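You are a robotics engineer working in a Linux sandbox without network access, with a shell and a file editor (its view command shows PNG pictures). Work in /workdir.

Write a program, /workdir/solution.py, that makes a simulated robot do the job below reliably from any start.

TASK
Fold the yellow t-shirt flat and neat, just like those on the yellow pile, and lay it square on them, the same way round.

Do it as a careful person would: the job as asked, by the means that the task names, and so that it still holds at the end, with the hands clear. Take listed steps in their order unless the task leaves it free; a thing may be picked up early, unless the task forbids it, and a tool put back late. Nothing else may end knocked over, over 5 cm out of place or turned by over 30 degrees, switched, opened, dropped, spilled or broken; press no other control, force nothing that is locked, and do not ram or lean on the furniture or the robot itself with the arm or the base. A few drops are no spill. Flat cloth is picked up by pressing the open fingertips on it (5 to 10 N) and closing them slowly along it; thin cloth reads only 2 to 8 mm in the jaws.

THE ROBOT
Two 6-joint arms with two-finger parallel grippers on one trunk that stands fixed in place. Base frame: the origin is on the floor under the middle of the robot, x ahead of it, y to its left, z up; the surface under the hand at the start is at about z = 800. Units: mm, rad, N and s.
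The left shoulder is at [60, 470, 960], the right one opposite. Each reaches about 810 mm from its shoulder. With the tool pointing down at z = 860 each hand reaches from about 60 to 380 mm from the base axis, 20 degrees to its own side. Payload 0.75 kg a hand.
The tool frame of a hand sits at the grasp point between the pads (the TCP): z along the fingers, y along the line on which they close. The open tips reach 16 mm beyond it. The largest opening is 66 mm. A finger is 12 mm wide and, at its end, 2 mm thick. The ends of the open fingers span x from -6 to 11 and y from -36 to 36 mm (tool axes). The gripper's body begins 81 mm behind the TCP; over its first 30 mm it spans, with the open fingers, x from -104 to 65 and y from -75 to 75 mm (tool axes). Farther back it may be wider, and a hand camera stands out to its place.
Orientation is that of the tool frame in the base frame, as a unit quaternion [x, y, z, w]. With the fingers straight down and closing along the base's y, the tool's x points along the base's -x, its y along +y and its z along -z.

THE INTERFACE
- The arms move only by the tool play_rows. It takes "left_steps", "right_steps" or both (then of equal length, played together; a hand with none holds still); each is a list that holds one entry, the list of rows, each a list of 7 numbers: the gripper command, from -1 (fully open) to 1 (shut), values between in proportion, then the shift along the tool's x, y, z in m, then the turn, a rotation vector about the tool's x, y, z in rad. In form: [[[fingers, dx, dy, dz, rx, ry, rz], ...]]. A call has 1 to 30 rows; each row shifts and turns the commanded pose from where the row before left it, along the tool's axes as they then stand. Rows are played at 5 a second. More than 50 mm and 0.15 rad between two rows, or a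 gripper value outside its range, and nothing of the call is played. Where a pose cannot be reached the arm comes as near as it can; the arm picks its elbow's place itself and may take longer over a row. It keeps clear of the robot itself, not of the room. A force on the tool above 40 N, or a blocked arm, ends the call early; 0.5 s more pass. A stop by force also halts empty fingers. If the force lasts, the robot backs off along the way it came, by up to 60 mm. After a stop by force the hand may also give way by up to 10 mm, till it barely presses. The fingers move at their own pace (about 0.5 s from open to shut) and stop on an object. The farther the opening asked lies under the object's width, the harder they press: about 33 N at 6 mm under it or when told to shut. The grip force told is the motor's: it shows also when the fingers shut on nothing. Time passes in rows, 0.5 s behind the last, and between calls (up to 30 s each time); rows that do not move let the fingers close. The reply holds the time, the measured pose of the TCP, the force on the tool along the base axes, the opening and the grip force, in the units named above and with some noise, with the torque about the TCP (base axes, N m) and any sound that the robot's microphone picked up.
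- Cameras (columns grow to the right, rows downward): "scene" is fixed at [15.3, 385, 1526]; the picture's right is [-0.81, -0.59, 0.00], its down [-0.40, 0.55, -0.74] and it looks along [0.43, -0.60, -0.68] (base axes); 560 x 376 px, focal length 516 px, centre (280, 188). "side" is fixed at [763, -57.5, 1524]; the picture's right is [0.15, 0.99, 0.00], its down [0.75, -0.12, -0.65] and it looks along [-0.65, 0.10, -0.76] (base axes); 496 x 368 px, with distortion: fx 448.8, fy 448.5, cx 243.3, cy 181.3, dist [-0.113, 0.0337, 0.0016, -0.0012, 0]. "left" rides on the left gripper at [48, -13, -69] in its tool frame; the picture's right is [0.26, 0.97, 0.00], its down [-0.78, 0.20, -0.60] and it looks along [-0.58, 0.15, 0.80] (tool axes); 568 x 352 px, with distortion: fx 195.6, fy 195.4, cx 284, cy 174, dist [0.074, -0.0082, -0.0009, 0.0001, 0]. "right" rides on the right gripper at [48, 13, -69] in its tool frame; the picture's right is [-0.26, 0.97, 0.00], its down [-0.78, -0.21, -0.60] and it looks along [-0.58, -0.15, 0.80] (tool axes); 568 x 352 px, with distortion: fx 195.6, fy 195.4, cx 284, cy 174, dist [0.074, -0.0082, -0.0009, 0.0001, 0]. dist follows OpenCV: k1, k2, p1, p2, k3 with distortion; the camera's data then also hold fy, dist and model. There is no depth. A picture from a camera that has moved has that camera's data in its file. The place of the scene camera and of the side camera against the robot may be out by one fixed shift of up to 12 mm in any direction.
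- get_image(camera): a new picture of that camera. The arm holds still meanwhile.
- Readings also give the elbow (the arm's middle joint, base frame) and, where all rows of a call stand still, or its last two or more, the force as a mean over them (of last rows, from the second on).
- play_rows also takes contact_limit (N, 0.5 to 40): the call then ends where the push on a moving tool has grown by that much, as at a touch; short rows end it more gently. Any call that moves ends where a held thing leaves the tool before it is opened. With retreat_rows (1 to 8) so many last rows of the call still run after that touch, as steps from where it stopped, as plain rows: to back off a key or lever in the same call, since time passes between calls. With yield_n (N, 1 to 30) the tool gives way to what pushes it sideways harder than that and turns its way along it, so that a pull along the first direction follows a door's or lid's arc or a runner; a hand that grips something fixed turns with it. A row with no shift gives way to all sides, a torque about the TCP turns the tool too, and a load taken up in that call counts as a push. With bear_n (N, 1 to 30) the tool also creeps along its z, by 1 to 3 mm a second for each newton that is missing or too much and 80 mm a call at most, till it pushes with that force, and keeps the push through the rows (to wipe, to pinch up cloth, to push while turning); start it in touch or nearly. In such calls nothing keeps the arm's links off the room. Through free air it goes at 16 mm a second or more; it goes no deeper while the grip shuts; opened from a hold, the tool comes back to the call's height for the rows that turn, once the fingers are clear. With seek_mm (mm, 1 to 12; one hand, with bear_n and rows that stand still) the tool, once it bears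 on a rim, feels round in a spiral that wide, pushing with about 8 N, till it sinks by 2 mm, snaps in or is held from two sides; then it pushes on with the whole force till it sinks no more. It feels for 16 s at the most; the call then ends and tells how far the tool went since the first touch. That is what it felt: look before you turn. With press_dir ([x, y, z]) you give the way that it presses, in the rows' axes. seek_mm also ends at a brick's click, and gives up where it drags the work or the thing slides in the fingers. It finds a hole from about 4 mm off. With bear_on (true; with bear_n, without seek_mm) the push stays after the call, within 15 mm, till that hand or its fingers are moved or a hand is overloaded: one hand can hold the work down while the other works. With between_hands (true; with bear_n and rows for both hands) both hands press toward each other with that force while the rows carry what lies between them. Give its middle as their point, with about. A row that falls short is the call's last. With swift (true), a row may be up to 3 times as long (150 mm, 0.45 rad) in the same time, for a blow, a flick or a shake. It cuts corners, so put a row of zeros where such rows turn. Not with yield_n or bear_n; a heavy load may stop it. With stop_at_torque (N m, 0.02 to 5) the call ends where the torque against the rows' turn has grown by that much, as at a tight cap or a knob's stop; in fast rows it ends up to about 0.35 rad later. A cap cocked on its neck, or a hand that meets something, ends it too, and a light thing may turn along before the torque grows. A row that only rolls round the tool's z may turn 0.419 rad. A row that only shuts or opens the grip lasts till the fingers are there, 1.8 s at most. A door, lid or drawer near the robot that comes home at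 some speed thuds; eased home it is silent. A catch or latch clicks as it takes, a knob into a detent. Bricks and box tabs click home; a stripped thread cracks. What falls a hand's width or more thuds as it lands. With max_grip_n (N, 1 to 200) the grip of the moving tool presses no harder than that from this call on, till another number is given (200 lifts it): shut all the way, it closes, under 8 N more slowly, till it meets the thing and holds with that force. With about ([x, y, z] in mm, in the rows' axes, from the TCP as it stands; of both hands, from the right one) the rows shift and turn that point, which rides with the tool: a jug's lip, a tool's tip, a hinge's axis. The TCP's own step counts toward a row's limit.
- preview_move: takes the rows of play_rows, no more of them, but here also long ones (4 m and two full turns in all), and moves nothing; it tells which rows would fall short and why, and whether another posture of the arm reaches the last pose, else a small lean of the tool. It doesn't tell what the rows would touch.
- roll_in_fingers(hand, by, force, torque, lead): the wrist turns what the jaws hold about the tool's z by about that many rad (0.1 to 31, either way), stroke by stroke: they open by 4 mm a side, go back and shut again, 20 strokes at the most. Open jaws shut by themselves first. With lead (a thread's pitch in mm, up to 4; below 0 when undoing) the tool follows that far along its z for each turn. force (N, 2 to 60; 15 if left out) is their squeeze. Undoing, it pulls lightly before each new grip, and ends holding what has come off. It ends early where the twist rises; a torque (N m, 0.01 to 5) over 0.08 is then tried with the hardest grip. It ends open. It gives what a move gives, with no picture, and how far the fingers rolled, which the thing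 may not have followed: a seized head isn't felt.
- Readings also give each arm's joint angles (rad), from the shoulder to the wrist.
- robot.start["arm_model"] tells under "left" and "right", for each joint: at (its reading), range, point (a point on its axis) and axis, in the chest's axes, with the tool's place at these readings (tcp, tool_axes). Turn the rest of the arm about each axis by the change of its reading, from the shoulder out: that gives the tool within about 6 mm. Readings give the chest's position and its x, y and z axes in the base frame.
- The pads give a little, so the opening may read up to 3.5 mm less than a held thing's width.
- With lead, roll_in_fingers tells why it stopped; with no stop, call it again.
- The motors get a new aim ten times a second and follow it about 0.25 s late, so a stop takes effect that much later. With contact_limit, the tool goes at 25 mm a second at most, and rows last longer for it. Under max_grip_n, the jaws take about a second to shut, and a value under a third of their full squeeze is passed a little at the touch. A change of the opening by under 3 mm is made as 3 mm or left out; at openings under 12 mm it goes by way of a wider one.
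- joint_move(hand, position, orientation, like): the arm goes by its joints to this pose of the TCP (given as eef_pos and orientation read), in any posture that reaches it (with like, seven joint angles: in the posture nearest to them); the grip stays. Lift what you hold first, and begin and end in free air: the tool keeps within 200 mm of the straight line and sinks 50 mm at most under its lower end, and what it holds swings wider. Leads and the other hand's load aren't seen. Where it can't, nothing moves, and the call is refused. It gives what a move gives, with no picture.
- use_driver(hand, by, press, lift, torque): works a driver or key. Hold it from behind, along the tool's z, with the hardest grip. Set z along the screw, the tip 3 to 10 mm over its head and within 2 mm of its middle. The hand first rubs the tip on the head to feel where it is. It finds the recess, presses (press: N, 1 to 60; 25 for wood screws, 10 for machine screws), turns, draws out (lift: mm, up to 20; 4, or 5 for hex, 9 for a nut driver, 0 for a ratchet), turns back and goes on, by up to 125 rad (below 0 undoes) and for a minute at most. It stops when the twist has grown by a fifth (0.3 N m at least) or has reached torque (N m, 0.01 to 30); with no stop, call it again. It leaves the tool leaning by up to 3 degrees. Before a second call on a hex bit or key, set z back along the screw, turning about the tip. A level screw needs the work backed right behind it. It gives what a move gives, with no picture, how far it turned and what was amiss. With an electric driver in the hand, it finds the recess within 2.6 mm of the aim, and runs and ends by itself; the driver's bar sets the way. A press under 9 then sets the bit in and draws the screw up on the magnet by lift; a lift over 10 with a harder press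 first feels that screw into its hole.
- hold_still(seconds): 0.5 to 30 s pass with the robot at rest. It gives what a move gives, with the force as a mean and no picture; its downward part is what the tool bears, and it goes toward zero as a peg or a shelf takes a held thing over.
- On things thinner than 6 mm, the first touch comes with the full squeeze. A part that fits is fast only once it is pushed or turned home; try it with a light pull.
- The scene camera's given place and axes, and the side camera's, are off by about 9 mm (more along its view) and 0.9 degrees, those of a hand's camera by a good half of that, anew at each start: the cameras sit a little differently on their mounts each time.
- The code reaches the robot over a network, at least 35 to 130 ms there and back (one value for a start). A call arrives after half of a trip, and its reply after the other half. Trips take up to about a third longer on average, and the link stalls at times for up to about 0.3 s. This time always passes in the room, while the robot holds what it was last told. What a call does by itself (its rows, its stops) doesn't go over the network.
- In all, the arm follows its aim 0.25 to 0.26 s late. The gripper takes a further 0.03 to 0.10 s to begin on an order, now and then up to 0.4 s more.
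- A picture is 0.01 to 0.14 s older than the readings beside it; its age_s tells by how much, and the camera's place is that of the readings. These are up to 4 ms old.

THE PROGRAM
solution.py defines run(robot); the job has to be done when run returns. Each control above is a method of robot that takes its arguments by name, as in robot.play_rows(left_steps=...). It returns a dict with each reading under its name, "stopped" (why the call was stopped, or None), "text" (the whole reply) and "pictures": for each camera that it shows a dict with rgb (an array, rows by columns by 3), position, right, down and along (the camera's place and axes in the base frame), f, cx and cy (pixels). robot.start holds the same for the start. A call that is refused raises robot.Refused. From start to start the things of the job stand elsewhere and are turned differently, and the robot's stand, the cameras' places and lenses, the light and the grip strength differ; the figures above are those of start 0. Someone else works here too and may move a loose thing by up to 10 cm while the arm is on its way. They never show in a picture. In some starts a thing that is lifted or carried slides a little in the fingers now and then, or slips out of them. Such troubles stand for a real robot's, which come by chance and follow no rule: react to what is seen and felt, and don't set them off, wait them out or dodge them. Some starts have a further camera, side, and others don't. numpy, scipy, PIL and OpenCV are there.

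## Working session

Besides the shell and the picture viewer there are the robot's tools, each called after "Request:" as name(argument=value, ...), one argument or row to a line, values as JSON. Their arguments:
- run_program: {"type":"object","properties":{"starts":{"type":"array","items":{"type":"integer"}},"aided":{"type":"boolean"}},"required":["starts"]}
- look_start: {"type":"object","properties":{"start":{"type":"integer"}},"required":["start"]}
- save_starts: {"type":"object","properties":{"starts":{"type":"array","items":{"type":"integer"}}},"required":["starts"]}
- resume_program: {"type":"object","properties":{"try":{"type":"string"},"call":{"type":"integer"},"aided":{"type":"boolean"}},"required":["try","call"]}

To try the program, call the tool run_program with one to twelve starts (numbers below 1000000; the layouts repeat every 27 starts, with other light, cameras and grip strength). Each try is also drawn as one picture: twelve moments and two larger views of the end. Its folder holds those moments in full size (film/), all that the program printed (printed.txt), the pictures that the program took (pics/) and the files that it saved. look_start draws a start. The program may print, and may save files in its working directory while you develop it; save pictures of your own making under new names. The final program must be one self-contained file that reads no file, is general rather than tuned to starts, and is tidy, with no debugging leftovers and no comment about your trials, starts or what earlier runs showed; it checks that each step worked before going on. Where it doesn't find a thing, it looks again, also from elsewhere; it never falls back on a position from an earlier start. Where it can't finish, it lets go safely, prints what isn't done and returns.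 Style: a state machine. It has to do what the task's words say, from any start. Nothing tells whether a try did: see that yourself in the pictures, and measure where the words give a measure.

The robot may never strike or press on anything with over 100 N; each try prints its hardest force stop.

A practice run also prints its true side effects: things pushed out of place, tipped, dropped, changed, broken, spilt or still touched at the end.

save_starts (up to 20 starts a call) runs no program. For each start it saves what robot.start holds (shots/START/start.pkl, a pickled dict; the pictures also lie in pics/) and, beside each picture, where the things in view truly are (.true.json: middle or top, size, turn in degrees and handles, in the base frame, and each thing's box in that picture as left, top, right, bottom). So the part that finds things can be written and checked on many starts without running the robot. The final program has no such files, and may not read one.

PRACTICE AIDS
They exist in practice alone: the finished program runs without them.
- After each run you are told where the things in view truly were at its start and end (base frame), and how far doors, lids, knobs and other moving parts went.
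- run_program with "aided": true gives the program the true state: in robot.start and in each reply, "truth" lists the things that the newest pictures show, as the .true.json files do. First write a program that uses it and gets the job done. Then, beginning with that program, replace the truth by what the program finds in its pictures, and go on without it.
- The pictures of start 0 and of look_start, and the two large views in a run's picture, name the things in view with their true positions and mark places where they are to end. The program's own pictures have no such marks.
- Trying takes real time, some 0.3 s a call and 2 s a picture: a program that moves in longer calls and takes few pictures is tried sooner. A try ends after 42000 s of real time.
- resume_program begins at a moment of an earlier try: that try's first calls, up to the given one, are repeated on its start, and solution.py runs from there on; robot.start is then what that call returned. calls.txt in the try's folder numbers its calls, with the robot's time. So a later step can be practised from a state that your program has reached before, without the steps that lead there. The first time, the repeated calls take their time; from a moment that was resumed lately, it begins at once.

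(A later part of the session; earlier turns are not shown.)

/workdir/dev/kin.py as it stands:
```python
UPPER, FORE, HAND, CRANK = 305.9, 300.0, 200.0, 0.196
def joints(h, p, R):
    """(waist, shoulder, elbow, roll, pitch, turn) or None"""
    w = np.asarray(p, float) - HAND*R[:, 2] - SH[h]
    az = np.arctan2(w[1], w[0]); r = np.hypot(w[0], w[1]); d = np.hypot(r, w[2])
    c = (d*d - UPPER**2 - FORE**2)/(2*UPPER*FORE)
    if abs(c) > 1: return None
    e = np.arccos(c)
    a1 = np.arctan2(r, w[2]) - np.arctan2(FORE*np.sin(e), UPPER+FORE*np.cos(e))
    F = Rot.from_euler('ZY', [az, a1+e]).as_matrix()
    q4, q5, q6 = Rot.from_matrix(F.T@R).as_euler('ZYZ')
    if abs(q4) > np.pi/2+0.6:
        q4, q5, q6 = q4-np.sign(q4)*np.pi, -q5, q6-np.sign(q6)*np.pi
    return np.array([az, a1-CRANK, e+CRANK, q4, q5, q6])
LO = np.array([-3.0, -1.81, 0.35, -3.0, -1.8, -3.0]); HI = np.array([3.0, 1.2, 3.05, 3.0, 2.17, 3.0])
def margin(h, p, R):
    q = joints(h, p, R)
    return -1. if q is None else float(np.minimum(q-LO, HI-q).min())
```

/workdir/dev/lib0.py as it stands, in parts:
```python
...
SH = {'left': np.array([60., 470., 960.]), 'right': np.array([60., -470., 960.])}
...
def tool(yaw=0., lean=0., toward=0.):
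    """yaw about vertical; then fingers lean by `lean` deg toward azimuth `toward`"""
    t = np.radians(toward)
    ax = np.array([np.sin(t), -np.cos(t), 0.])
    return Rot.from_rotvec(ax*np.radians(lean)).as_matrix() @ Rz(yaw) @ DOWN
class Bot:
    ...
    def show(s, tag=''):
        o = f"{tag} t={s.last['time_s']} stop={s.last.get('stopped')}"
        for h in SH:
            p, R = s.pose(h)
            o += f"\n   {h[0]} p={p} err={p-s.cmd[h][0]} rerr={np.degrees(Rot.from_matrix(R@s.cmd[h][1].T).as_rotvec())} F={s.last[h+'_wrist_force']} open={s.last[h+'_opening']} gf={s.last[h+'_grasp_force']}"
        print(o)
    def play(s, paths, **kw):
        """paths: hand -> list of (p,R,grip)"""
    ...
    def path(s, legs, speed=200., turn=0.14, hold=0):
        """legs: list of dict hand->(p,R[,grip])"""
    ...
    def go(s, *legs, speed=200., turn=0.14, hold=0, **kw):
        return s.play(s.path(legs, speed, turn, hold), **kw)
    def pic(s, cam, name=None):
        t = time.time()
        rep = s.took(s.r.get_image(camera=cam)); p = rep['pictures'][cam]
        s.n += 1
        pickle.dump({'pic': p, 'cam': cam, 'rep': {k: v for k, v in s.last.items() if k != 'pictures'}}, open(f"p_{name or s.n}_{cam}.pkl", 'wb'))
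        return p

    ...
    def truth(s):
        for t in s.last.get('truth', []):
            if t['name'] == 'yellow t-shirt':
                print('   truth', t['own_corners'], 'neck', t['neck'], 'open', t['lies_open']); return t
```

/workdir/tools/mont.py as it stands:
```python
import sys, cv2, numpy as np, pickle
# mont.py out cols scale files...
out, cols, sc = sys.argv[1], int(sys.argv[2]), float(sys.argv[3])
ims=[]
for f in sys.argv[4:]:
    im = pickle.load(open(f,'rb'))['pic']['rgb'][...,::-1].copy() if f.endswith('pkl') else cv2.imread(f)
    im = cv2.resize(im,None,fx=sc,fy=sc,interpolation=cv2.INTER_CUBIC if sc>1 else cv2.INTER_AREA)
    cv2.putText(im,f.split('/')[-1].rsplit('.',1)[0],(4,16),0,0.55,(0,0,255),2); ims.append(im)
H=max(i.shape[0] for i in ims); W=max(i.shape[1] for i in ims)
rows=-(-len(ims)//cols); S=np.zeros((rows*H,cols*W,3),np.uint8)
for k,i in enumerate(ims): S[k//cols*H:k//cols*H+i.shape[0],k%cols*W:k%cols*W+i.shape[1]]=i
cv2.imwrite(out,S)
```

View /workdir/view/a.png

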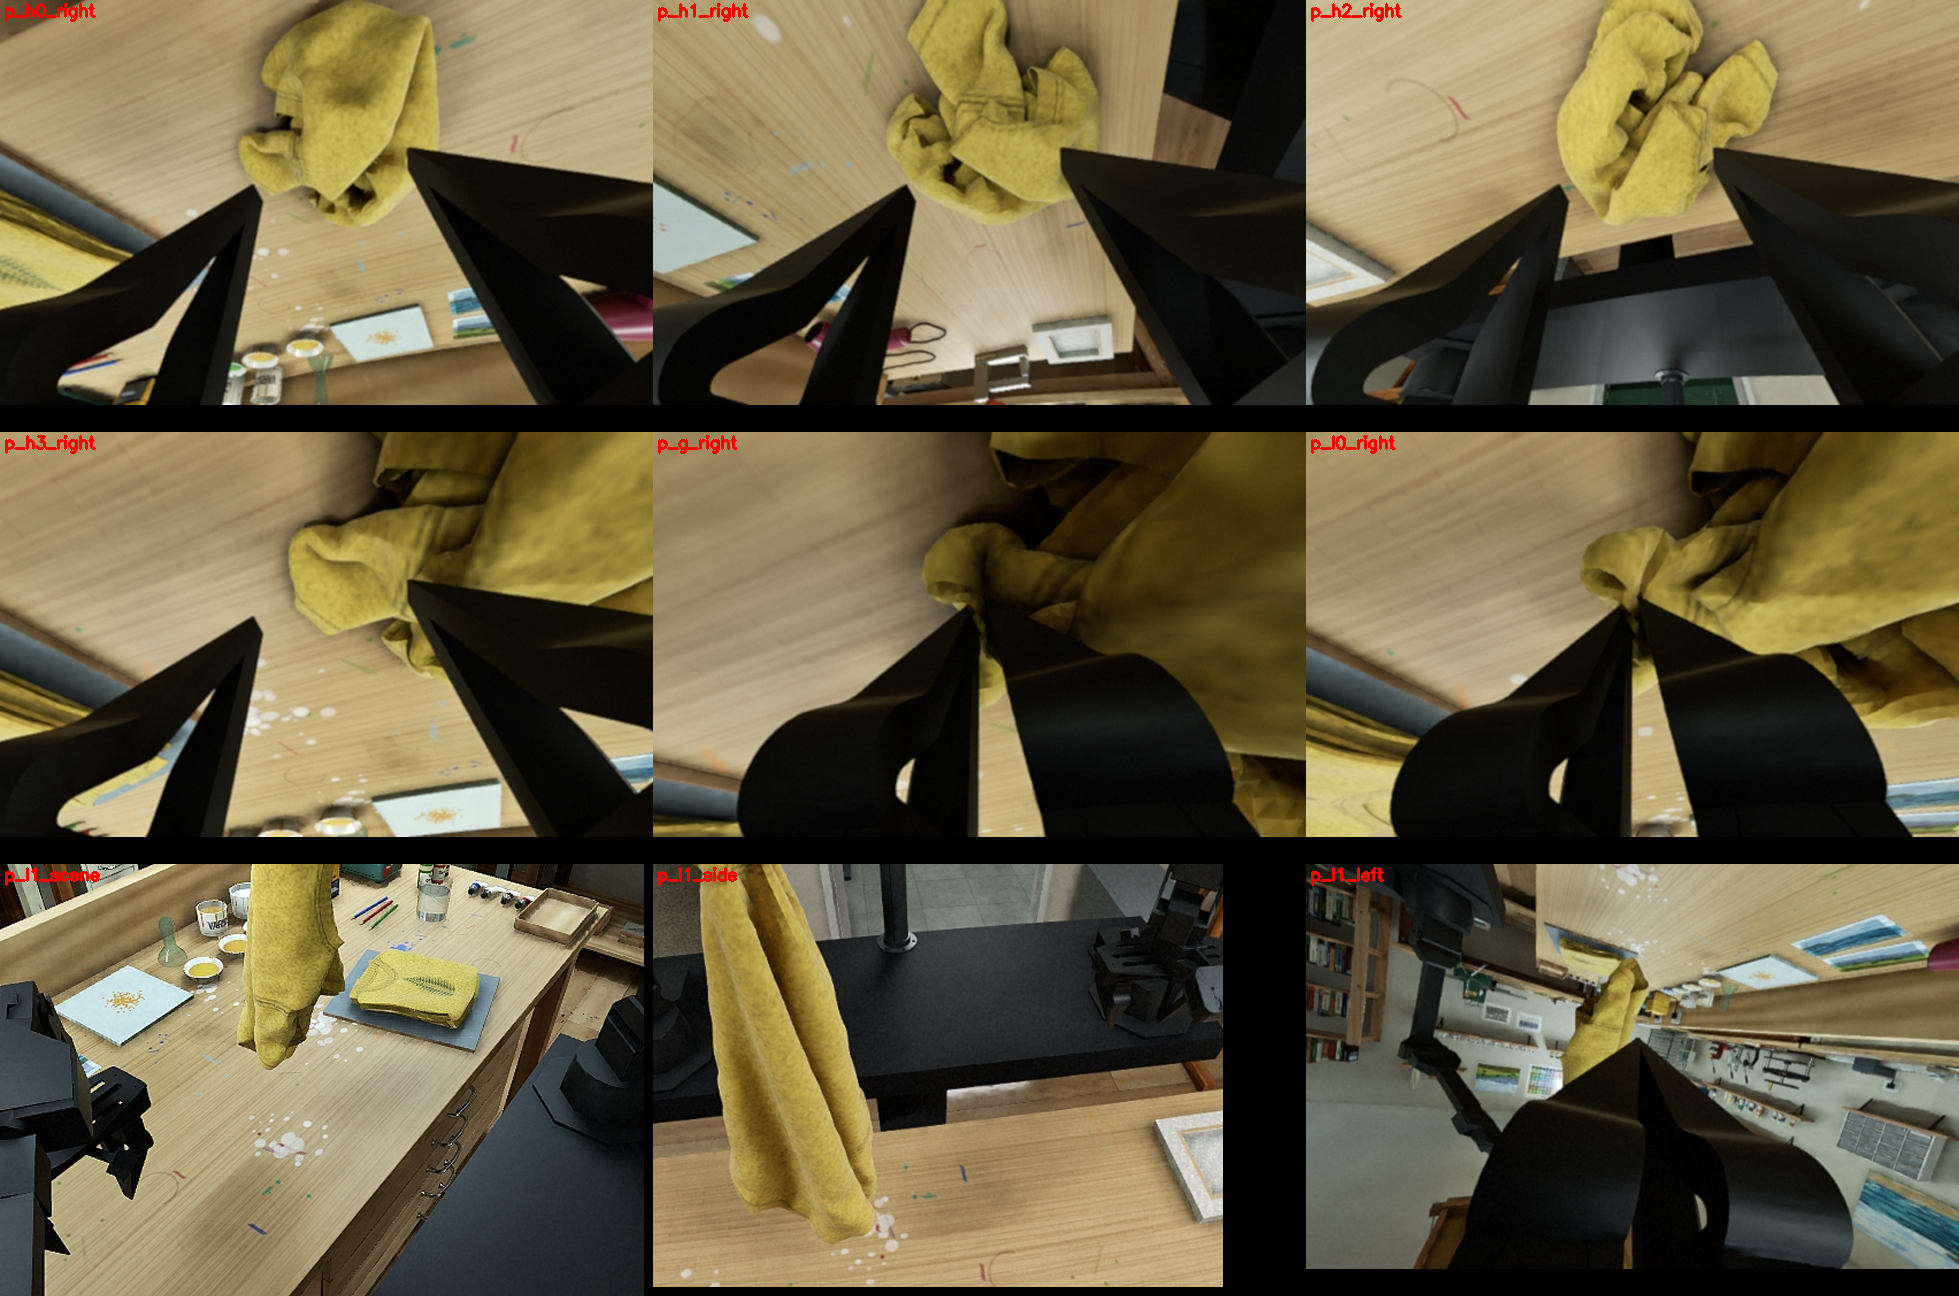

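View /workdir/runs/005_start0/film.png

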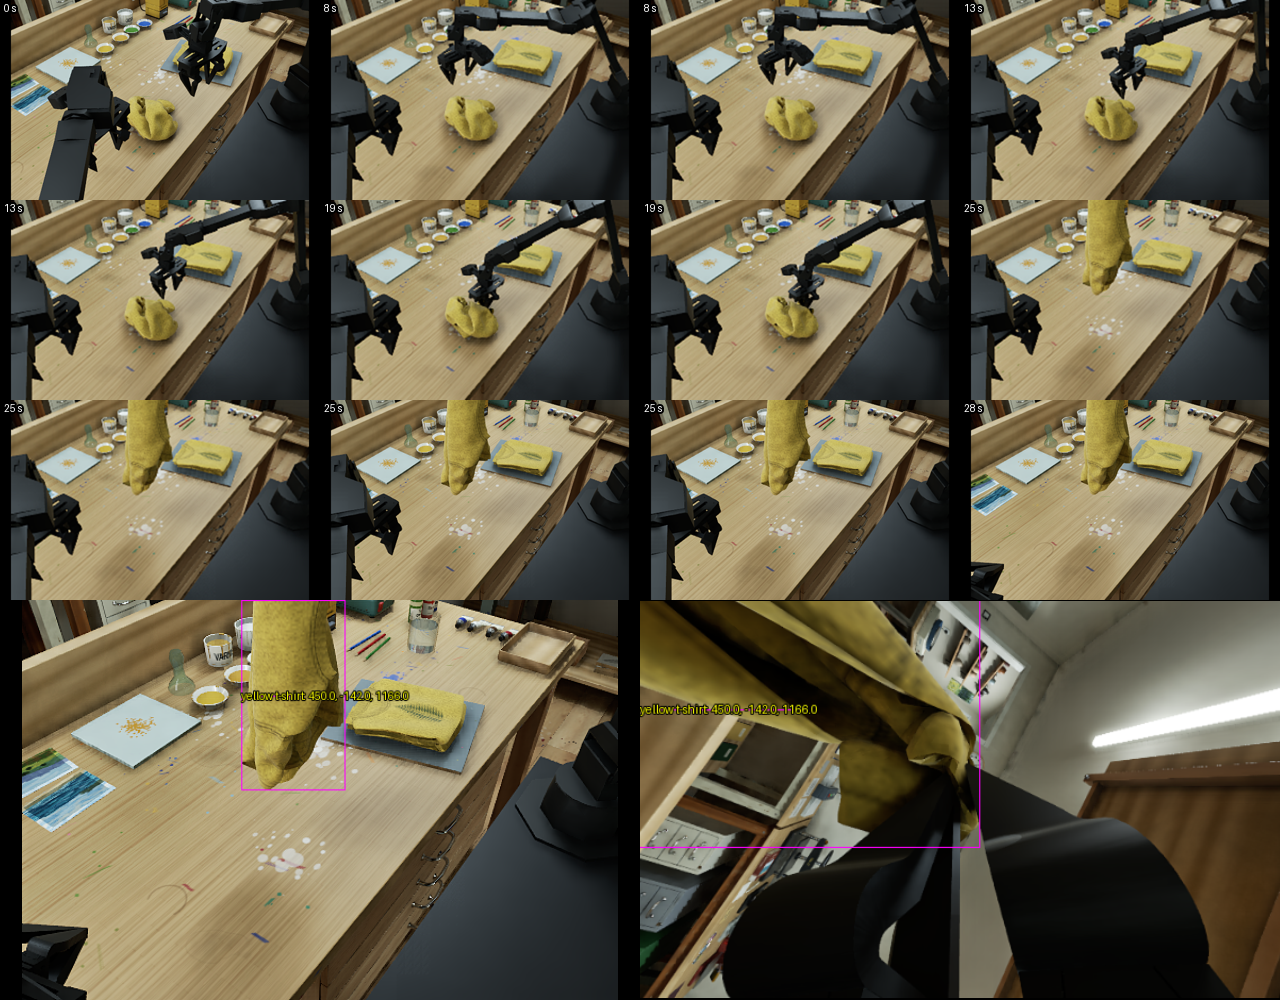

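```bash
cd /workdir; python3 - <<'E'
s=open('dev/lib0.py').read()
s+='''
    def ppinch(s, spots, z=797., rows=6, up=50, **kw):
        """spots: hand -> (xy, R); position-controlled press and close"""
        a = {h: (np.array([*xy, 816.+up]), R, -1.) for h, (xy, R) in spots.items()}
        d = {h: (np.array([*xy, z]), R, -1.) for h, (xy, R) in spots.items()}
        P = s.path([a], 240); s.play(P)
        P = s.path([d], 120, hold=1)
        for h in P: P[h] += [(*d[h][:2], -1+2*(k+1)/rows) for k in range(rows)]
        s.play(P); s.show('pinched')
def az(h, p): return np.degrees(np.arctan2(p[1]-SH[h][1], p[0]-SH[h][0]))
def lean_for(h, p, yaw, want=0., m=0.1):
    for l in np.arange(want, 110, 2.):
        R = tool(yaw, l, az(h, p))
        if margin(h, p, R) > m: return R
    print('NO LEAN', h, p); return tool(yaw, 70, az(h, p))
def at(h, p, yaw, want=0., g=None):
    r = (np.array(p, float), lean_for(h, p, yaw, want))
    return r if g is None else (*r, g)
'''
open('dev/lib0.py','w').write(s)
E
cat > dev/e3.py <<'E'
def run(robot):
    b = Bot(robot); t0 = time.time(); print('wall', t0 % 100000)
    T = b.truth(); c = np.array(T['centre'][:2]); A = np.array(T['own_corners'][2][:2])
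    var = 0 if abs(c[1]+144) < 5 else 1 if abs(c[1]+83) < 5 else 2
    u = (A-c)/np.linalg.norm(A-c); g = A-u*15
    yaw = np.degrees(np.arctan2(u[1], u[0]))+90
    b.go({'right': at('right', [*g, 950], yaw), 'left': at('left', [350, 250, 1100], 0)}, speed=240)
    b.ppinch({'right': (g, tool(yaw))})
    yl = [0, 60, -50][var]
    b.go({'right': at('right', [*g, 950], yaw)}, {'right': at('right', [450, -50, 1150], yl, 30)}, {'right': at('right', [450, 20, 1340], yl, 70)}, speed=240); b.show('high')
    b.pic('scene', 'hang'); b.truth()
    b.go({'right': at('right', [450, -40, 1240], yl, 55)}, {'right': at('right', [450, -170, 1040], yl, 25)}, {'right': at('right', [450, -330, 860], yl, 0), 'left': at('left', [380, 100, 1080], -30, 0)}, speed=240); b.show('laid')
    b.pic('left', 'laid'); T = b.truth(); b.pic('scene', 'laid')
    B = np.array(T['own_corners'][3][:2]); c = np.array(T['centre'][:2]); u = (B-c)/np.linalg.norm(B-c); g = B-u*15
    R = lean_for('left', [*g, 866], 0)
    b.ppinch({'left': (g, R)}); b.pic('left', 'g')
    b.go({'left': at('left', [450, 170, 1000], 0, 20), 'right': at('right', [450, -230, 1000], 0, 20)},
         {'left': at('left', [520, 215, 1270], 0, 60), 'right': at('right', [520, -215, 1270], 0, 60)}, speed=240, hold=2); b.show('two')
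    b.pic('scene', 'two'); b.truth(); b.pic('side', 'two')
    b.go({'left': at('left', [600, 215, 1180], 0, 60), 'right': at('right', [600, -215, 1180], 0, 60)},
         {'left': at('left', [500, 215, 1000], 0, 30), 'right': at('right', [500, -215, 1000], 0, 30)},
         {'left': at('left', [350, 215, 835], 0, 0), 'right': at('right', [350, -215, 835], 0, 0)}, speed=240); b.show('down')
    b.go({'left': at('left', [350, 215, 835], 0, 0, -1), 'right': at('right', [350, -215, 835], 0, 0, -1)},
         {'left': at('left', [350, 215, 900], 0, 0, -1), 'right': at('right', [350, -215, 900], 0, 0, -1)},
         {'left': at('left', [380, 150, 1200], 0, 0, -1), 'right': at('right', [380, -150, 1200], 0, 0, -1)}, speed=240); b.show('look')
    b.pic('left', 'end'); b.truth(); b.pic('right', 'end'); b.pic('scene', 'end'); b.pic('side', 'end')
    print('wall', time.time() % 100000, time.time()-t0)
E
cat dev/lib0.py dev/kin.py dev/e3.py > solution.py
cat > tools/dry.py <<'E'
"""dry-run a program against a kinematic stub: reports limits and the robot time"""
import sys, pickle, json, os, numpy as np
from scipy.spatial.transform import Rotation as Rot
src=open(sys.argv[1]).read(); st=int(sys.argv[2]) if len(sys.argv)>2 else 0
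class Stub:
    class Refused(Exception): pass
    def __init__(s):
        s.start=pickle.load(open(f'/workdir/shots/{st}/start.pkl','rb')); s.cur=dict(s.start)
        s.start['truth']=json.load(open(f'/workdir/shots/{st}/pics/000_right.true.json'))['things']; s.cur['truth']=s.start['truth']
    def play_rows(s,**k):
        n=0
        for h in ('left','right'):
            if h+'_steps' in k:
                p=np.array(s.cur[h+'_eef_pos'],float); R=Rot.from_quat(s.cur[h+'_orientation']).as_matrix(); rows=k[h+'_steps'][0]; n=len(rows); assert n<=30
                f=3 if k.get('swift') else 1
                for r in rows:
                    assert np.linalg.norm(r[1:4])<=0.05*f and np.linalg.norm(r[4:])<=0.15*f and abs(r[0])<=1,r
                    p=p+R@np.array(r[1:4])*1000; R=R@Rot.from_rotvec(r[4:]).as_matrix()
                s.cur[h+'_eef_pos']=p; s.cur[h+'_orientation']=Rot.from_matrix(R).as_quat(); s.cur[h+'_opening']=max(4.5,33*(1-rows[-1][0]))
        s.cur['time_s']=round(s.cur['time_s']+n*.2+.6,1); return dict(s.cur)
    def get_image(s,camera): return dict(s.cur)
os.makedirs('/tmp/dry',exist_ok=True); os.chdir('/tmp/dry')
g={}; exec(src,g); r=Stub(); g['run'](r); print('robot time',r.cur['time_s'])
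E
for s in 0 4 21; do python3 tools/dry.py solution.py $s | grep -E "LIMIT|NO LEAN|robot time|Error"; done
```

```text
robot time 27.4
robot time 27.4
robot time 27.0
```

Request:
run_program(
  starts=[0,4,21],
  aided=true,
)

```text
start 0: the program ran to its end; ended at 30 s after 20 calls; force stops 0; side effects: none; picture: runs/006_start0/film.png
truly, at the start (base frame, mm): yellow t-shirt middle [436.0, -144.0, 832.0], its own corners (two of the hem, then the upper outer ends) [[414.0, -87.0, 801.0], [462.0, -137.0, 801.0], [427.0, -250.0, 804.0], [400.0, -172.0, 801.0]], the middle of its top edge [403.0, -159.0, 859.0], 18% lying open; unstapled canvas middle [420.0, 500.0, 810.0], turned 90.0 degrees
truly, at the end (base frame, mm): yellow t-shirt middle [451.0, -2.0, 810.0], its own corners (two of the hem, then the upper outer ends) [[650.0, 161.0, 801.0], [653.0, -153.0, 804.0], [349.0, -216.0, 801.0], [338.0, 231.0, 801.0]], the middle of its top edge [364.0, 1.0, 801.0], 68% lying open
truly, parts that move: staple gun lever turns from 0 (shut) to 22 (open) degrees: -0 at the start, -0 to -0 on the way, -0 at the end
wall 644.9749701023102
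   truth [[414.0, -87.0, 801.0], [462.0, -137.0, 801.0], [427.0, -250.0, 804.0], [400.0, -172.0, 801.0]] neck [403.0, -159.0, 859.0] open 0.18
pinched t=6.8 stop=None
   l p=[ 350.8  248.9 1092.5] err=[ 0.8 -1.1 -7.5] rerr=[0.7 1.  0.2] F=[1.1, -0.3, -0.3] open=66.1 gf=0.1
   r p=[ 436.8 -221.4  820.1] err=[ 8.5 13.7 23.1] rerr=[ 2.9 -2.6 -0.3] F=[-0.4, 4.2, 20.7] open=4.3 gf=33.1
high t=10.8 stop=None
   l p=[ 350.8  248.7 1093.5] err=[ 0.8 -1.3 -6.5] rerr=[0.6 0.9 0.2] F=[0.1, -1.4, 0.2] open=66.1 gf=0.1
   r p=[ 450.    19.4 1333.8] err=[ 0.  -0.6 -6.2] rerr=[-0.9  0.9 -0.2] F=[-3.5, -3.9, -4.5] open=4.1 gf=32.3
   truth [[520.0, 14.0, 838.0], [445.0, 15.0, 1000.0], [461.0, 32.0, 1337.0], [432.0, 100.0, 889.0]] neck [418.0, -10.0, 1128.0] open 0.1
laid t=14.4 stop=None
   l p=[ 379.8  102.3 1081.1] err=[-0.2  2.3  1.1] rerr=[-0.1 -0.1  0.5] F=[-3.3, 3.8, -3.4] open=66.1 gf=0.0
   r p=[ 451.1 -323.6  866.8] err=[1.1 6.4 6.8] rerr=[ 1.3 -0.8 -0.1] F=[0.6, 0.4, 1.5] open=4.1 gf=33.0
   truth [[502.0, 27.0, 802.0], [473.0, -75.0, 802.0], [451.0, -323.0, 844.0], [437.0, 81.0, 801.0]] neck [396.0, -151.0, 812.0] open 0.32
pinched t=20.3 stop=None
   l p=[441.8  54.8 818.6] err=[  2.2 -11.4  21.6] rerr=[-2.1 -1.3 -0.3] F=[-1.7, -1.2, 14.7] open=4.3 gf=32.7
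   r p=[ 449.7 -325.   864.2] err=[-0.3  5.   4.2] rerr=[ 1.1 -0.6 -0.2] F=[-0.6, 0.7, 0.2] open=4.1 gf=32.9
two t=23.6 stop=None
   l p=[ 525.4  212.4 1253.1] err=[  5.4  -2.6 -16.9] rerr=[ 0.8  2.2 -0.4] F=[-0.8, -0.4, -2.1] open=4.1 gf=33.1
   r p=[ 517.8 -217.1 1268.8] err=[-2.2 -2.1 -1.2] rerr=[0.5 0.6 0.3] F=[-3.9, -1.0, -3.7] open=4.1 gf=32.7
   truth [[552.0, 152.0, 929.0], [577.0, -169.0, 946.0], [533.0, -210.0, 1262.0], [531.0, 207.0, 1238.0]] neck [523.0, -6.0, 1158.0] open 0.13
down t=26.9 stop=None
   l p=[355.4 211.5 844.1] err=[ 5.4 -3.5  9.1] rerr=[-0.9 -1.1  0. ] F=[0.0, -1.0, 1.0] open=4.1 gf=32.7
   r p=[ 355.8 -211.1  843.3] err=[5.8 3.9 8.3] rerr=[ 1.4 -1.   0.1] F=[0.2, 1.5, 1.4] open=4.1 gf=33.2
look t=30.1 stop=None
   l p=[ 379.   151.7 1202.1] err=[-1.   1.7  2.1] rerr=[0.1 0.2 0.1] F=[-3.4, 4.3, -4.8] open=66.1 gf=0.1
   r p=[ 378.9 -153.3 1200.9] err=[-1.1 -3.3  0.9] rerr=[ 0.6 -0.3  0.1] F=[-4.2, -4.8, -5.6] open=66.1 gf=0.1
   truth [[650.0, 161.0, 801.0], [653.0, -153.0, 804.0], [349.0, -216.0, 801.0], [338.0, 231.0, 801.0]] neck [364.0, 1.0, 801.0] open 0.68
wall 1172.8612523078918 527.8862864971161

start 4: the program ran to its end; ended at 32 s after 20 calls; force stops 0; side effects: none; picture: runs/006_start4/film.png
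truly, at the start (base frame, mm): yellow t-shirt middle [487.0, -83.0, 832.0], its own corners (two of the hem, then the upper outer ends) [[464.0, -27.0, 801.0], [513.0, -76.0, 801.0], [482.0, -190.0, 804.0], [453.0, -113.0, 801.0]], the middle of its top edge [455.0, -100.0, 859.0], 18% lying open; folded yellow t-shirt middle [490.0, -560.0, 840.0], turned -74.0 degrees; folded yellow t-shirt middle [493.0, -562.0, 819.0], turned -76.0 degrees; shirt board middle [491.0, -567.0, 804.0], turned -75.0 degrees
truly, at the end (base frame, mm): yellow t-shirt middle [439.0, -16.0, 808.0], its own corners (two of the hem, then the upper outer ends) [[646.0, 134.0, 801.0], [619.0, -190.0, 802.0], [347.0, -219.0, 801.0], [326.0, 237.0, 805.0]], the middle of its top edge [416.0, -5.0, 802.0], 68% lying open
truly, parts that move: staple gun lever turns from 0 (shut) to 22 (open) degrees: -0 at the start, -0 to -0 on the way, -0 at the end
wall 646.1217195987701
   truth [[464.0, -27.0, 801.0], [513.0, -76.0, 801.0], [482.0, -190.0, 804.0], [453.0, -113.0, 801.0]] neck [455.0, -100.0, 859.0] open 0.18
pinched t=6.7 stop=None
   l p=[ 349.8  250.9 1094.1] err=[-0.2  0.9 -5.9] rerr=[ 0.5  1.  -0.1] F=[1.1, -1.5, 1.1] open=66.1 gf=0.1
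   r p=[ 491.6 -165.4  822.2] err=[ 8.9  9.6 25.2] rerr=[ 2.2 -2.5  0.3] F=[-0.9, 1.3, 19.9] open=4.5 gf=31.7
high t=11.3 stop=None
   l p=[ 349.5  251.1 1094.6] err=[-0.5  1.1 -5.4] rerr=[ 0.3  0.9 -0.1] F=[1.6, -1.5, 0.4] open=66.1 gf=0.0
   r p=[ 448.6   18.7 1337.1] err=[-1.4 -1.3 -2.9] rerr=[-0.9  0.5 -0.1] F=[-3.6, -3.9, -3.7] open=4.2 gf=31.7
   truth [[498.0, 67.0, 872.0], [473.0, 33.0, 1038.0], [465.0, 44.0, 1324.0], [423.0, 79.0, 885.0]] neck [454.0, 16.0, 1110.0] open 0.09
laid t=15.0 stop=None
   l p=[ 383.3  103.9 1081.8] err=[3.3 3.9 1.8] rerr=[-0.4  0.1  0.7] F=[-5.1, 5.0, -3.8] open=66.1 gf=0.0
   r p=[ 449.4 -324.4  866.6] err=[-0.6  5.6  6.6] rerr=[ 0.9 -0.7 -0.4] F=[0.2, 0.2, 0.9] open=4.2 gf=32.3
   truth [[507.0, 72.0, 802.0], [469.0, -66.0, 802.0], [450.0, -336.0, 837.0], [430.0, 73.0, 803.0]] neck [435.0, -133.0, 802.0] open 0.35
pinched t=21.0 stop=None
   l p=[434.1  50.  817.6] err=[ 2.6 -8.1 20.6] rerr=[-2.1 -1.3  0. ] F=[1.9, -4.2, 16.2] open=4.2 gf=32.2
   r p=[ 448.3 -325.9  863.8] err=[-1.7  4.1  3.8] rerr=[ 0.7 -0.4 -0.4] F=[0.4, 0.5, 1.0] open=4.2 gf=32.2
two t=25.0 stop=None
   l p=[ 525.4  210.6 1253.9] err=[  5.4  -4.4 -16.1] rerr=[ 0.5  2.1 -0.1] F=[-1.4, 1.0, -2.0] open=4.2 gf=31.2
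   r p=[ 516.8 -218.8 1266.2] err=[-3.2 -3.8 -3.8] rerr=[-0.2  0.6  0.2] F=[-2.7, -0.9, -2.5] open=3.8 gf=32.2
   truth [[536.0, 119.0, 922.0], [532.0, -212.0, 964.0], [534.0, -203.0, 1244.0], [531.0, 206.0, 1252.0]] neck [523.0, -12.0, 1131.0] open 0.16
down t=28.4 stop=None
   l p=[355.8 214.7 842.1] err=[ 5.8 -0.3  7.1] rerr=[-1.3 -0.8 -0.1] F=[1.3, -1.1, 1.6] open=4.2 gf=32.6
   r p=[ 354.6 -211.9  839.2] err=[4.6 3.1 4.2] rerr=[ 0.7 -1.1 -0. ] F=[1.6, 0.4, 1.3] open=3.8 gf=31.7
look t=31.5 stop=None
   l p=[ 379.   149.3 1200.3] err=[-1.  -0.7  0.3] rerr=[-0.5  0.1 -0.2] F=[-3.3, 3.8, -4.3] open=66.1 gf=0.0
   r p=[ 379.5 -151.4 1201.6] err=[-0.5 -1.4  1.6] rerr=[ 0.  -0.  -0.1] F=[-2.7, -2.8, -4.3] open=66.1 gf=0.0
   truth [[646.0, 134.0, 801.0], [619.0, -190.0, 802.0], [347.0, -219.0, 801.0], [326.0, 237.0, 805.0]] neck [416.0, -5.0, 802.0] open 0.68
wall 1268.417777299881 622.296061038971

start 21: the program ran to its end; ended at 31 s after 20 calls; force stops 0; side effects: none; picture: runs/006_start21/film.png
truly, at the start (base frame, mm): yellow t-shirt middle [437.0, -98.0, 832.0], its own corners (two of the hem, then the upper outer ends) [[419.0, -40.0, 801.0], [464.0, -93.0, 801.0], [422.0, -204.0, 804.0], [400.0, -125.0, 801.0]], the middle of its top edge [403.0, -112.0, 859.0], 18% lying open
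truly, at the end (base frame, mm): yellow t-shirt middle [429.0, -13.0, 807.0], its own corners (two of the hem, then the upper outer ends) [[635.0, 142.0, 802.0], [623.0, -190.0, 802.0], [351.0, -221.0, 801.0], [356.0, 214.0, 803.0]], the middle of its top edge [273.0, -7.0, 802.0], 74% lying open
wall 646.6321702003479
   truth [[419.0, -40.0, 801.0], [464.0, -93.0, 801.0], [422.0, -204.0, 804.0], [400.0, -125.0, 801.0]] neck [403.0, -112.0, 859.0] open 0.18
pinched t=6.2 stop=None
   l p=[ 350.9  248.  1095.3] err=[ 0.9 -2.  -4.7] rerr=[0.7 0.9 0.1] F=[2.1, -1.2, 1.2] open=66.0 gf=0.1
   r p=[ 431.  -176.7  820.7] err=[ 6.9 12.4 23.7] rerr=[ 2.7 -2.4  0.1] F=[-0.1, 1.9, 19.9] open=5.4 gf=30.8
high t=10.4 stop=None
   l p=[ 351.   248.2 1095.5] err=[ 1.  -1.8 -4.5] rerr=[0.7 0.9 0.1] F=[1.0, -2.1, 2.1] open=66.0 gf=0.1
   r p=[ 449.    17.3 1341.1] err=[-1.  -2.7  1.1] rerr=[-0.7  0.6 -0.1] F=[-2.9, -5.3, -3.9] open=4.9 gf=30.7
   truth [[459.0, -8.0, 884.0], [420.0, 15.0, 1056.0], [459.0, 35.0, 1339.0], [444.0, 89.0, 925.0]] neck [415.0, 37.0, 1194.0] open 0.08
laid t=14.4 stop=None
   l p=[ 380.   101.8 1082.9] err=[0.  1.8 2.9] rerr=[-0.1  0.   0.5] F=[-3.6, 4.2, -3.3] open=66.0 gf=0.1
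   r p=[ 452.  -325.8  868.2] err=[2.  4.2 8.2] rerr=[ 1.  -0.5  0.1] F=[0.7, -0.6, 0.2] open=4.8 gf=30.2
   truth [[472.0, -1.0, 802.0], [456.0, -83.0, 819.0], [449.0, -326.0, 841.0], [455.0, 52.0, 801.0]] neck [430.0, -157.0, 818.0] open 0.24
pinched t=20.0 stop=None
   l p=[462.8  32.3 816.4] err=[ 6.3 -4.8 19.4] rerr=[-1.6 -1.3  0.3] F=[-2.1, 4.1, 11.1] open=4.8 gf=31.1
   r p=[ 451.3 -326.8  866.6] err=[1.3 3.2 6.6] rerr=[ 1.  -0.3 -0.1] F=[-0.2, 0.5, 0.9] open=4.8 gf=31.4
two t=23.7 stop=None
   l p=[ 523.7  211.1 1252.6] err=[  3.7  -3.9 -17.4] rerr=[ 0.4  2.2 -0.8] F=[-2.5, -3.9, -1.2] open=4.4 gf=30.9
   r p=[ 516.6 -212.3 1267.6] err=[-3.4  2.7 -2.4] rerr=[0.4 0.7 0.7] F=[-1.2, 1.7, -0.6] open=4.4 gf=31.3
   truth [[522.0, 134.0, 962.0], [540.0, -185.0, 977.0], [535.0, -205.0, 1257.0], [533.0, 209.0, 1256.0]] neck [487.0, -8.0, 1243.0] open 0.16
down t=27.2 stop=None
   l p=[354.  211.3 843.2] err=[ 4.  -3.7  8.2] rerr=[-1.3 -0.9 -0.1] F=[0.8, -2.5, 1.0] open=4.4 gf=31.1
   r p=[ 356.5 -209.4  843.4] err=[6.5 5.6 8.4] rerr=[ 1.3 -1.4  0.3] F=[-0.2, 1.5, 1.4] open=4.4 gf=31.0
look t=30.4 stop=None
   l p=[ 379.7  153.  1203.6] err=[-0.3  3.   3.6] rerr=[-0.4 -0.1  0.2] F=[-3.7, 3.5, -5.3] open=65.5 gf=0.1
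   r p=[ 381.2 -152.8 1201.5] err=[ 1.2 -2.8  1.5] rerr=[ 0.3 -0.  -0.1] F=[-2.9, -3.3, -3.6] open=66.0 gf=0.1
   truth [[635.0, 142.0, 802.0], [623.0, -190.0, 802.0], [351.0, -221.0, 801.0], [356.0, 214.0, 803.0]] neck [273.0, -7.0, 802.0] open 0.74
wall 1277.439445734024 630.8072788715363
```

```bash
cd /workdir; F=""; for s in 0 4 21; do for n in laid_left end_left end_right; do F="$F runs/006_start$s/p_$n.pkl"; done; done; python3 tools/mont.py view/a.png 3 1.15 $F; cd runs/006_start0;  python3 ../../tools/mont.py ../../view/b.png 3 1.1 p_laid_scene.pkl p_two_scene.pkl p_two_side.pkl p_end_scene.pkl p_end_side.pkl ../006_start4/p_end_side.pkl
```

```text
(no output)
```

View /workdir/view/a.png

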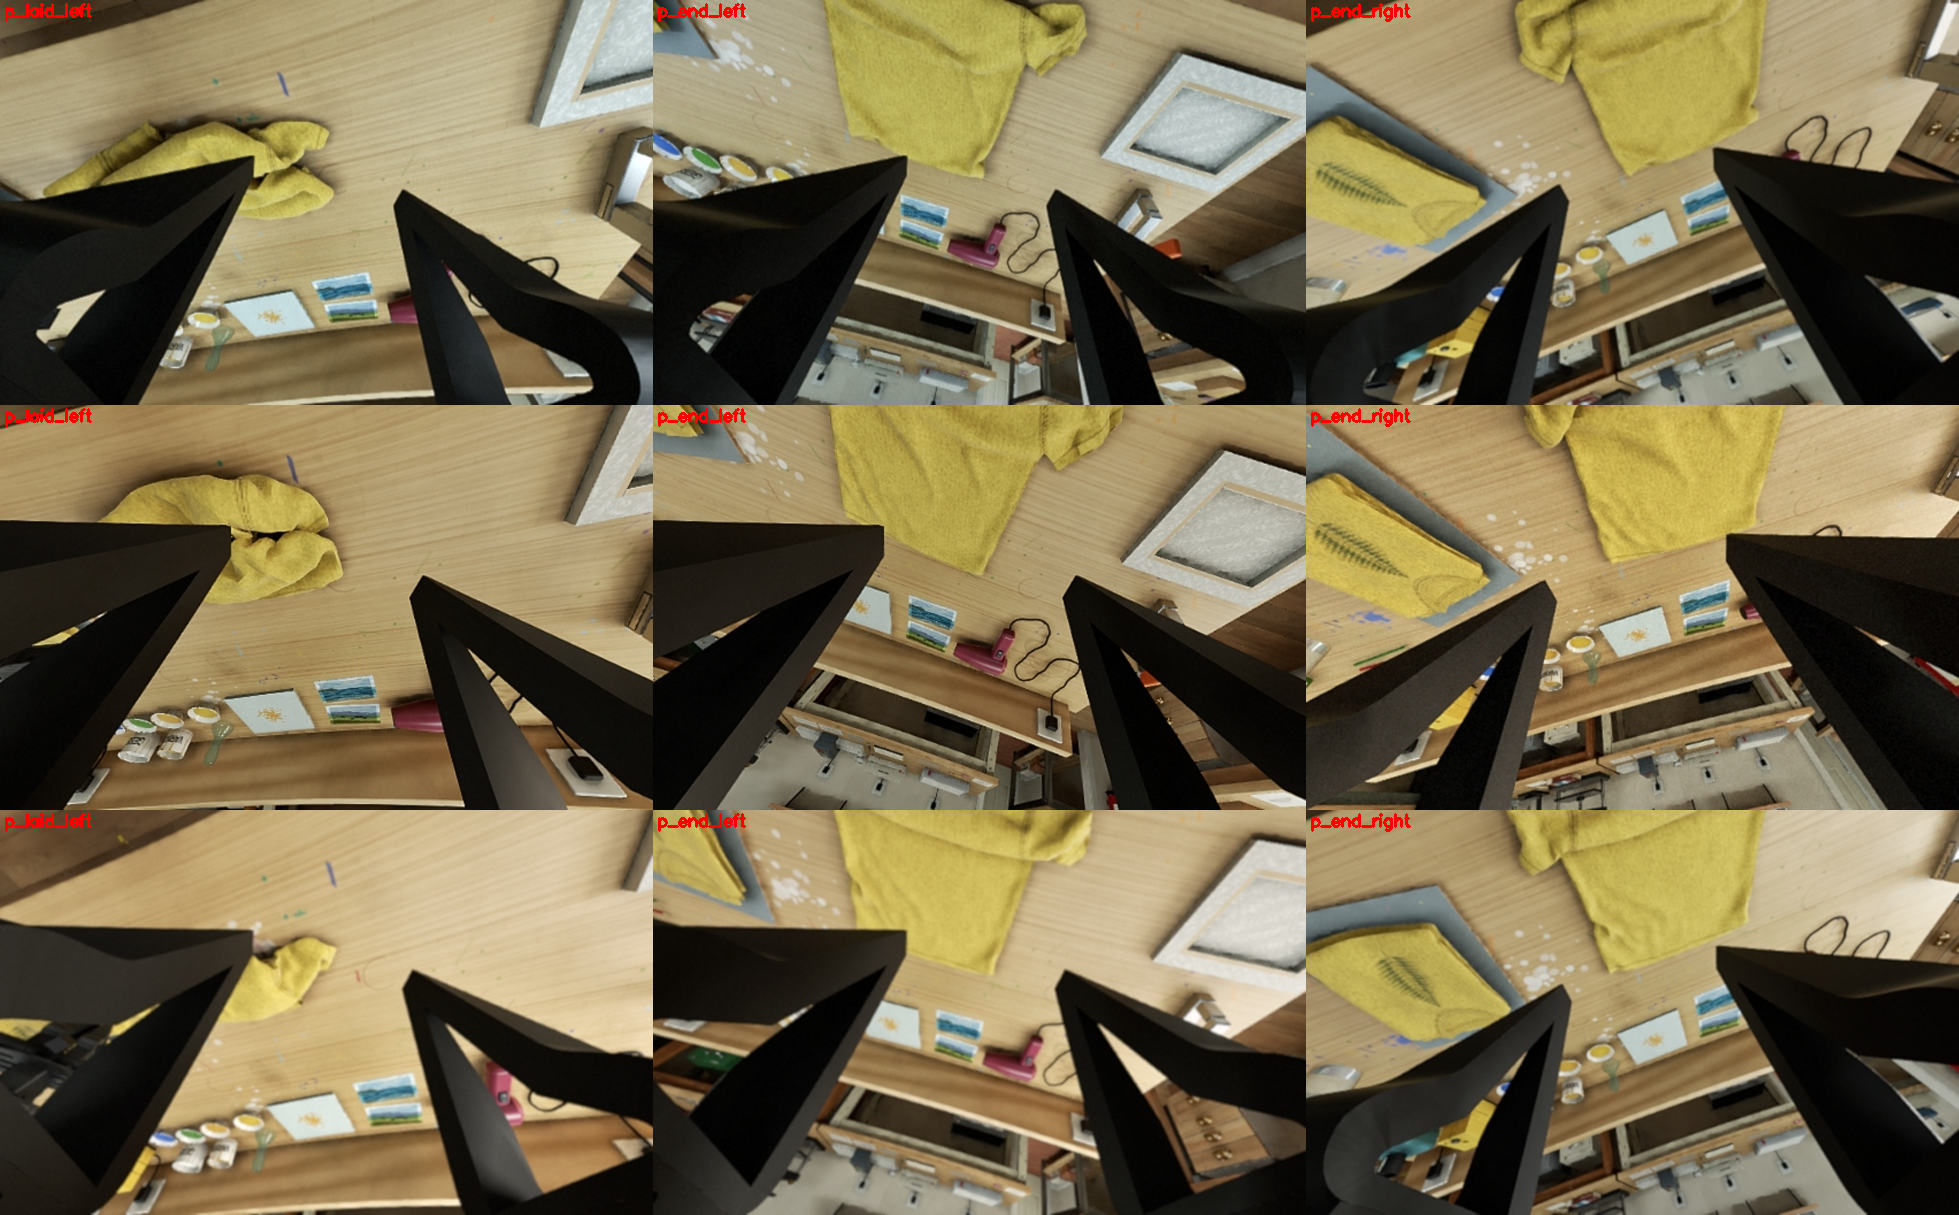

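View /workdir/view/b.png

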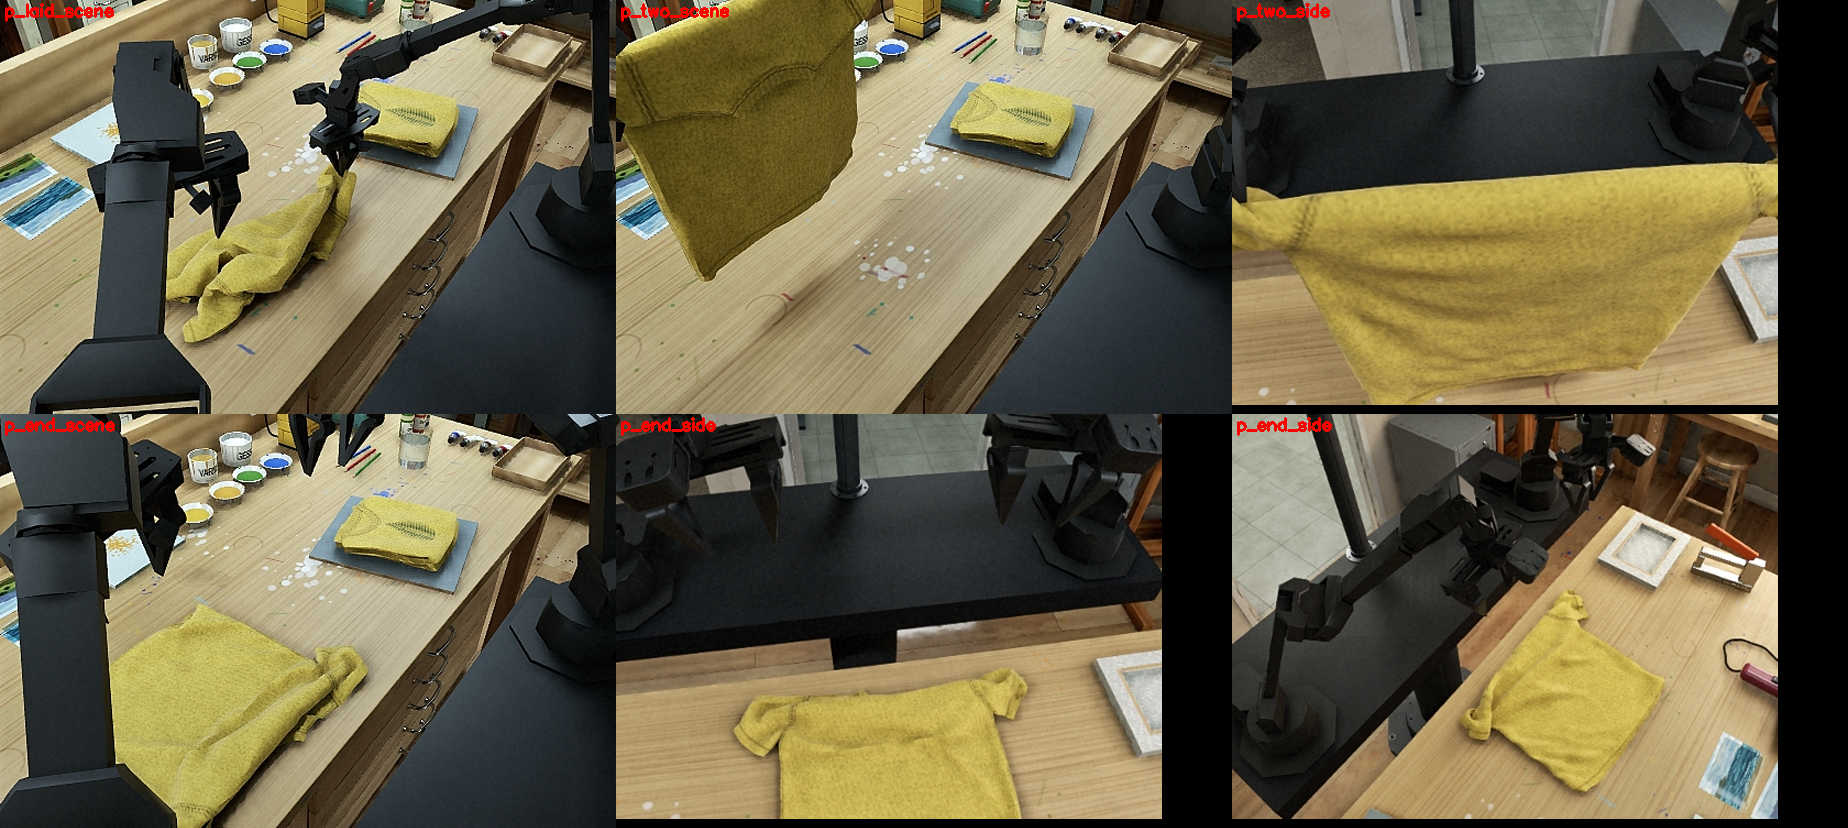

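```bash
cd /workdir; cat > dev/cam.py <<'E'
def project(pic, P):
    d = np.asarray(P, float) - pic['position']
    z = d@np.asarray(pic['along']); zz = np.maximum(z, 1e-6)
    x, y = d@np.asarray(pic['right'])/zz, d@np.asarray(pic['down'])/zz
    r2 = x*x+y*y; ok = (z > 1) & (r2 < 3.2 if pic['f'] < 300 else r2 < 0.7)
    if pic.get('dist') is not None:
        k1, k2, p1, p2, k3 = pic['dist']; r2 = np.minimum(r2, 4)
        k = 1+r2*(k1+r2*(k2+r2*k3))
        x, y = x*k+2*p1*x*y+p2*(r2+2*x*x), y*k+p1*(r2+2*y*y)+2*p2*x*y
    u, v = pic['cx']+pic['f']*x, pic['cy']+pic.get('fy', pic['f'])*y
    H, W = pic['rgb'].shape[:2]
    return u, v, ok & (u >= 0) & (u <= W-1) & (v >= 0) & (v <= H-1)
def ortho(pic, box=(200, 900, -800, 650), res=2., z=800., img=None):
    """rows: x from far to near; columns: y from left to right"""
    xs = np.arange(box[1], box[0], -res); ys = np.arange(box[3], box[2], -res)
    X, Y = np.meshgrid(xs, ys, indexing='ij')
    u, v, ok = project(pic, np.stack([X, Y, np.full_like(X, z)], -1))
    im = cv2.remap(pic['rgb'] if img is None else img, np.where(ok, u, -9).astype(np.float32), np.where(ok, v, -9).astype(np.float32), cv2.INTER_LINEAR)
    return im, ok
E
cat > tools/common.py <<'E'
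import glob, json, sys, os
for f in ('lib0','kin','cam'): exec(open(f'/workdir/dev/{f}.py').read())
def grid(im, box, res, step=100):
    im=im.copy()
    for x in range(int(np.ceil(box[0]/step))*step, int(box[1]), step):
        r=int((box[1]-x)/res); cv2.line(im,(0,r),(8,r),(255,0,0),1); cv2.putText(im,str(x),(10,r+4),0,0.35,(255,0,0),1)
        for y in range(int(np.ceil(box[2]/step))*step, int(box[3]), step): cv2.circle(im,(int((box[3]-y)/res),r),1,(255,0,0),-1)
    for y in range(int(np.ceil(box[2]/step))*step, int(box[3]), step):
        cv2.putText(im,str(y),(int((box[3]-y)/res)-12,im.shape[0]-3),0,0.35,(255,0,0),1)
    return im
def sheet(ims, cols, out, labels=None):
    H=max(i.shape[0] for i in ims); W=max(i.shape[1] for i in ims)
    rows=-(-len(ims)//cols); S=np.zeros((rows*(H+2),cols*(W+2),3),np.uint8)
    for k,i in enumerate(ims):
        i=np.ascontiguousarray(i if i.ndim==3 else np.dstack([i]*3))
        if labels: cv2.putText(i,str(labels[k]),(40,14),0,0.5,(255,0,255),2)
        S[k//cols*(H+2):k//cols*(H+2)+i.shape[0],k%cols*(W+2):k%cols*(W+2)+i.shape[1]]=i
    cv2.imwrite(out,S[...,::-1])
E
cat > /tmp/t.py <<'E'
exec(open('/workdir/tools/common.py').read())
ims=[]; box=(150,1050,-850,700); res=4.
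for i in range(27):
    d=pickle.load(open(f'shots/{i}/start.pkl','rb'))
    out=None
    for c in ('left','right','side','scene'):
        im,ok=ortho(d['pictures'][c],box,res)
        ok&=im.max(-1)>70
        if out is None: out=im*0
        out[ok]=im[ok]
    ims.append(grid(out,box,res))
sheet(ims,5,'view/a.png',list(range(27)))
E
python3 /tmp/t.py
```

```text
(no output)
```

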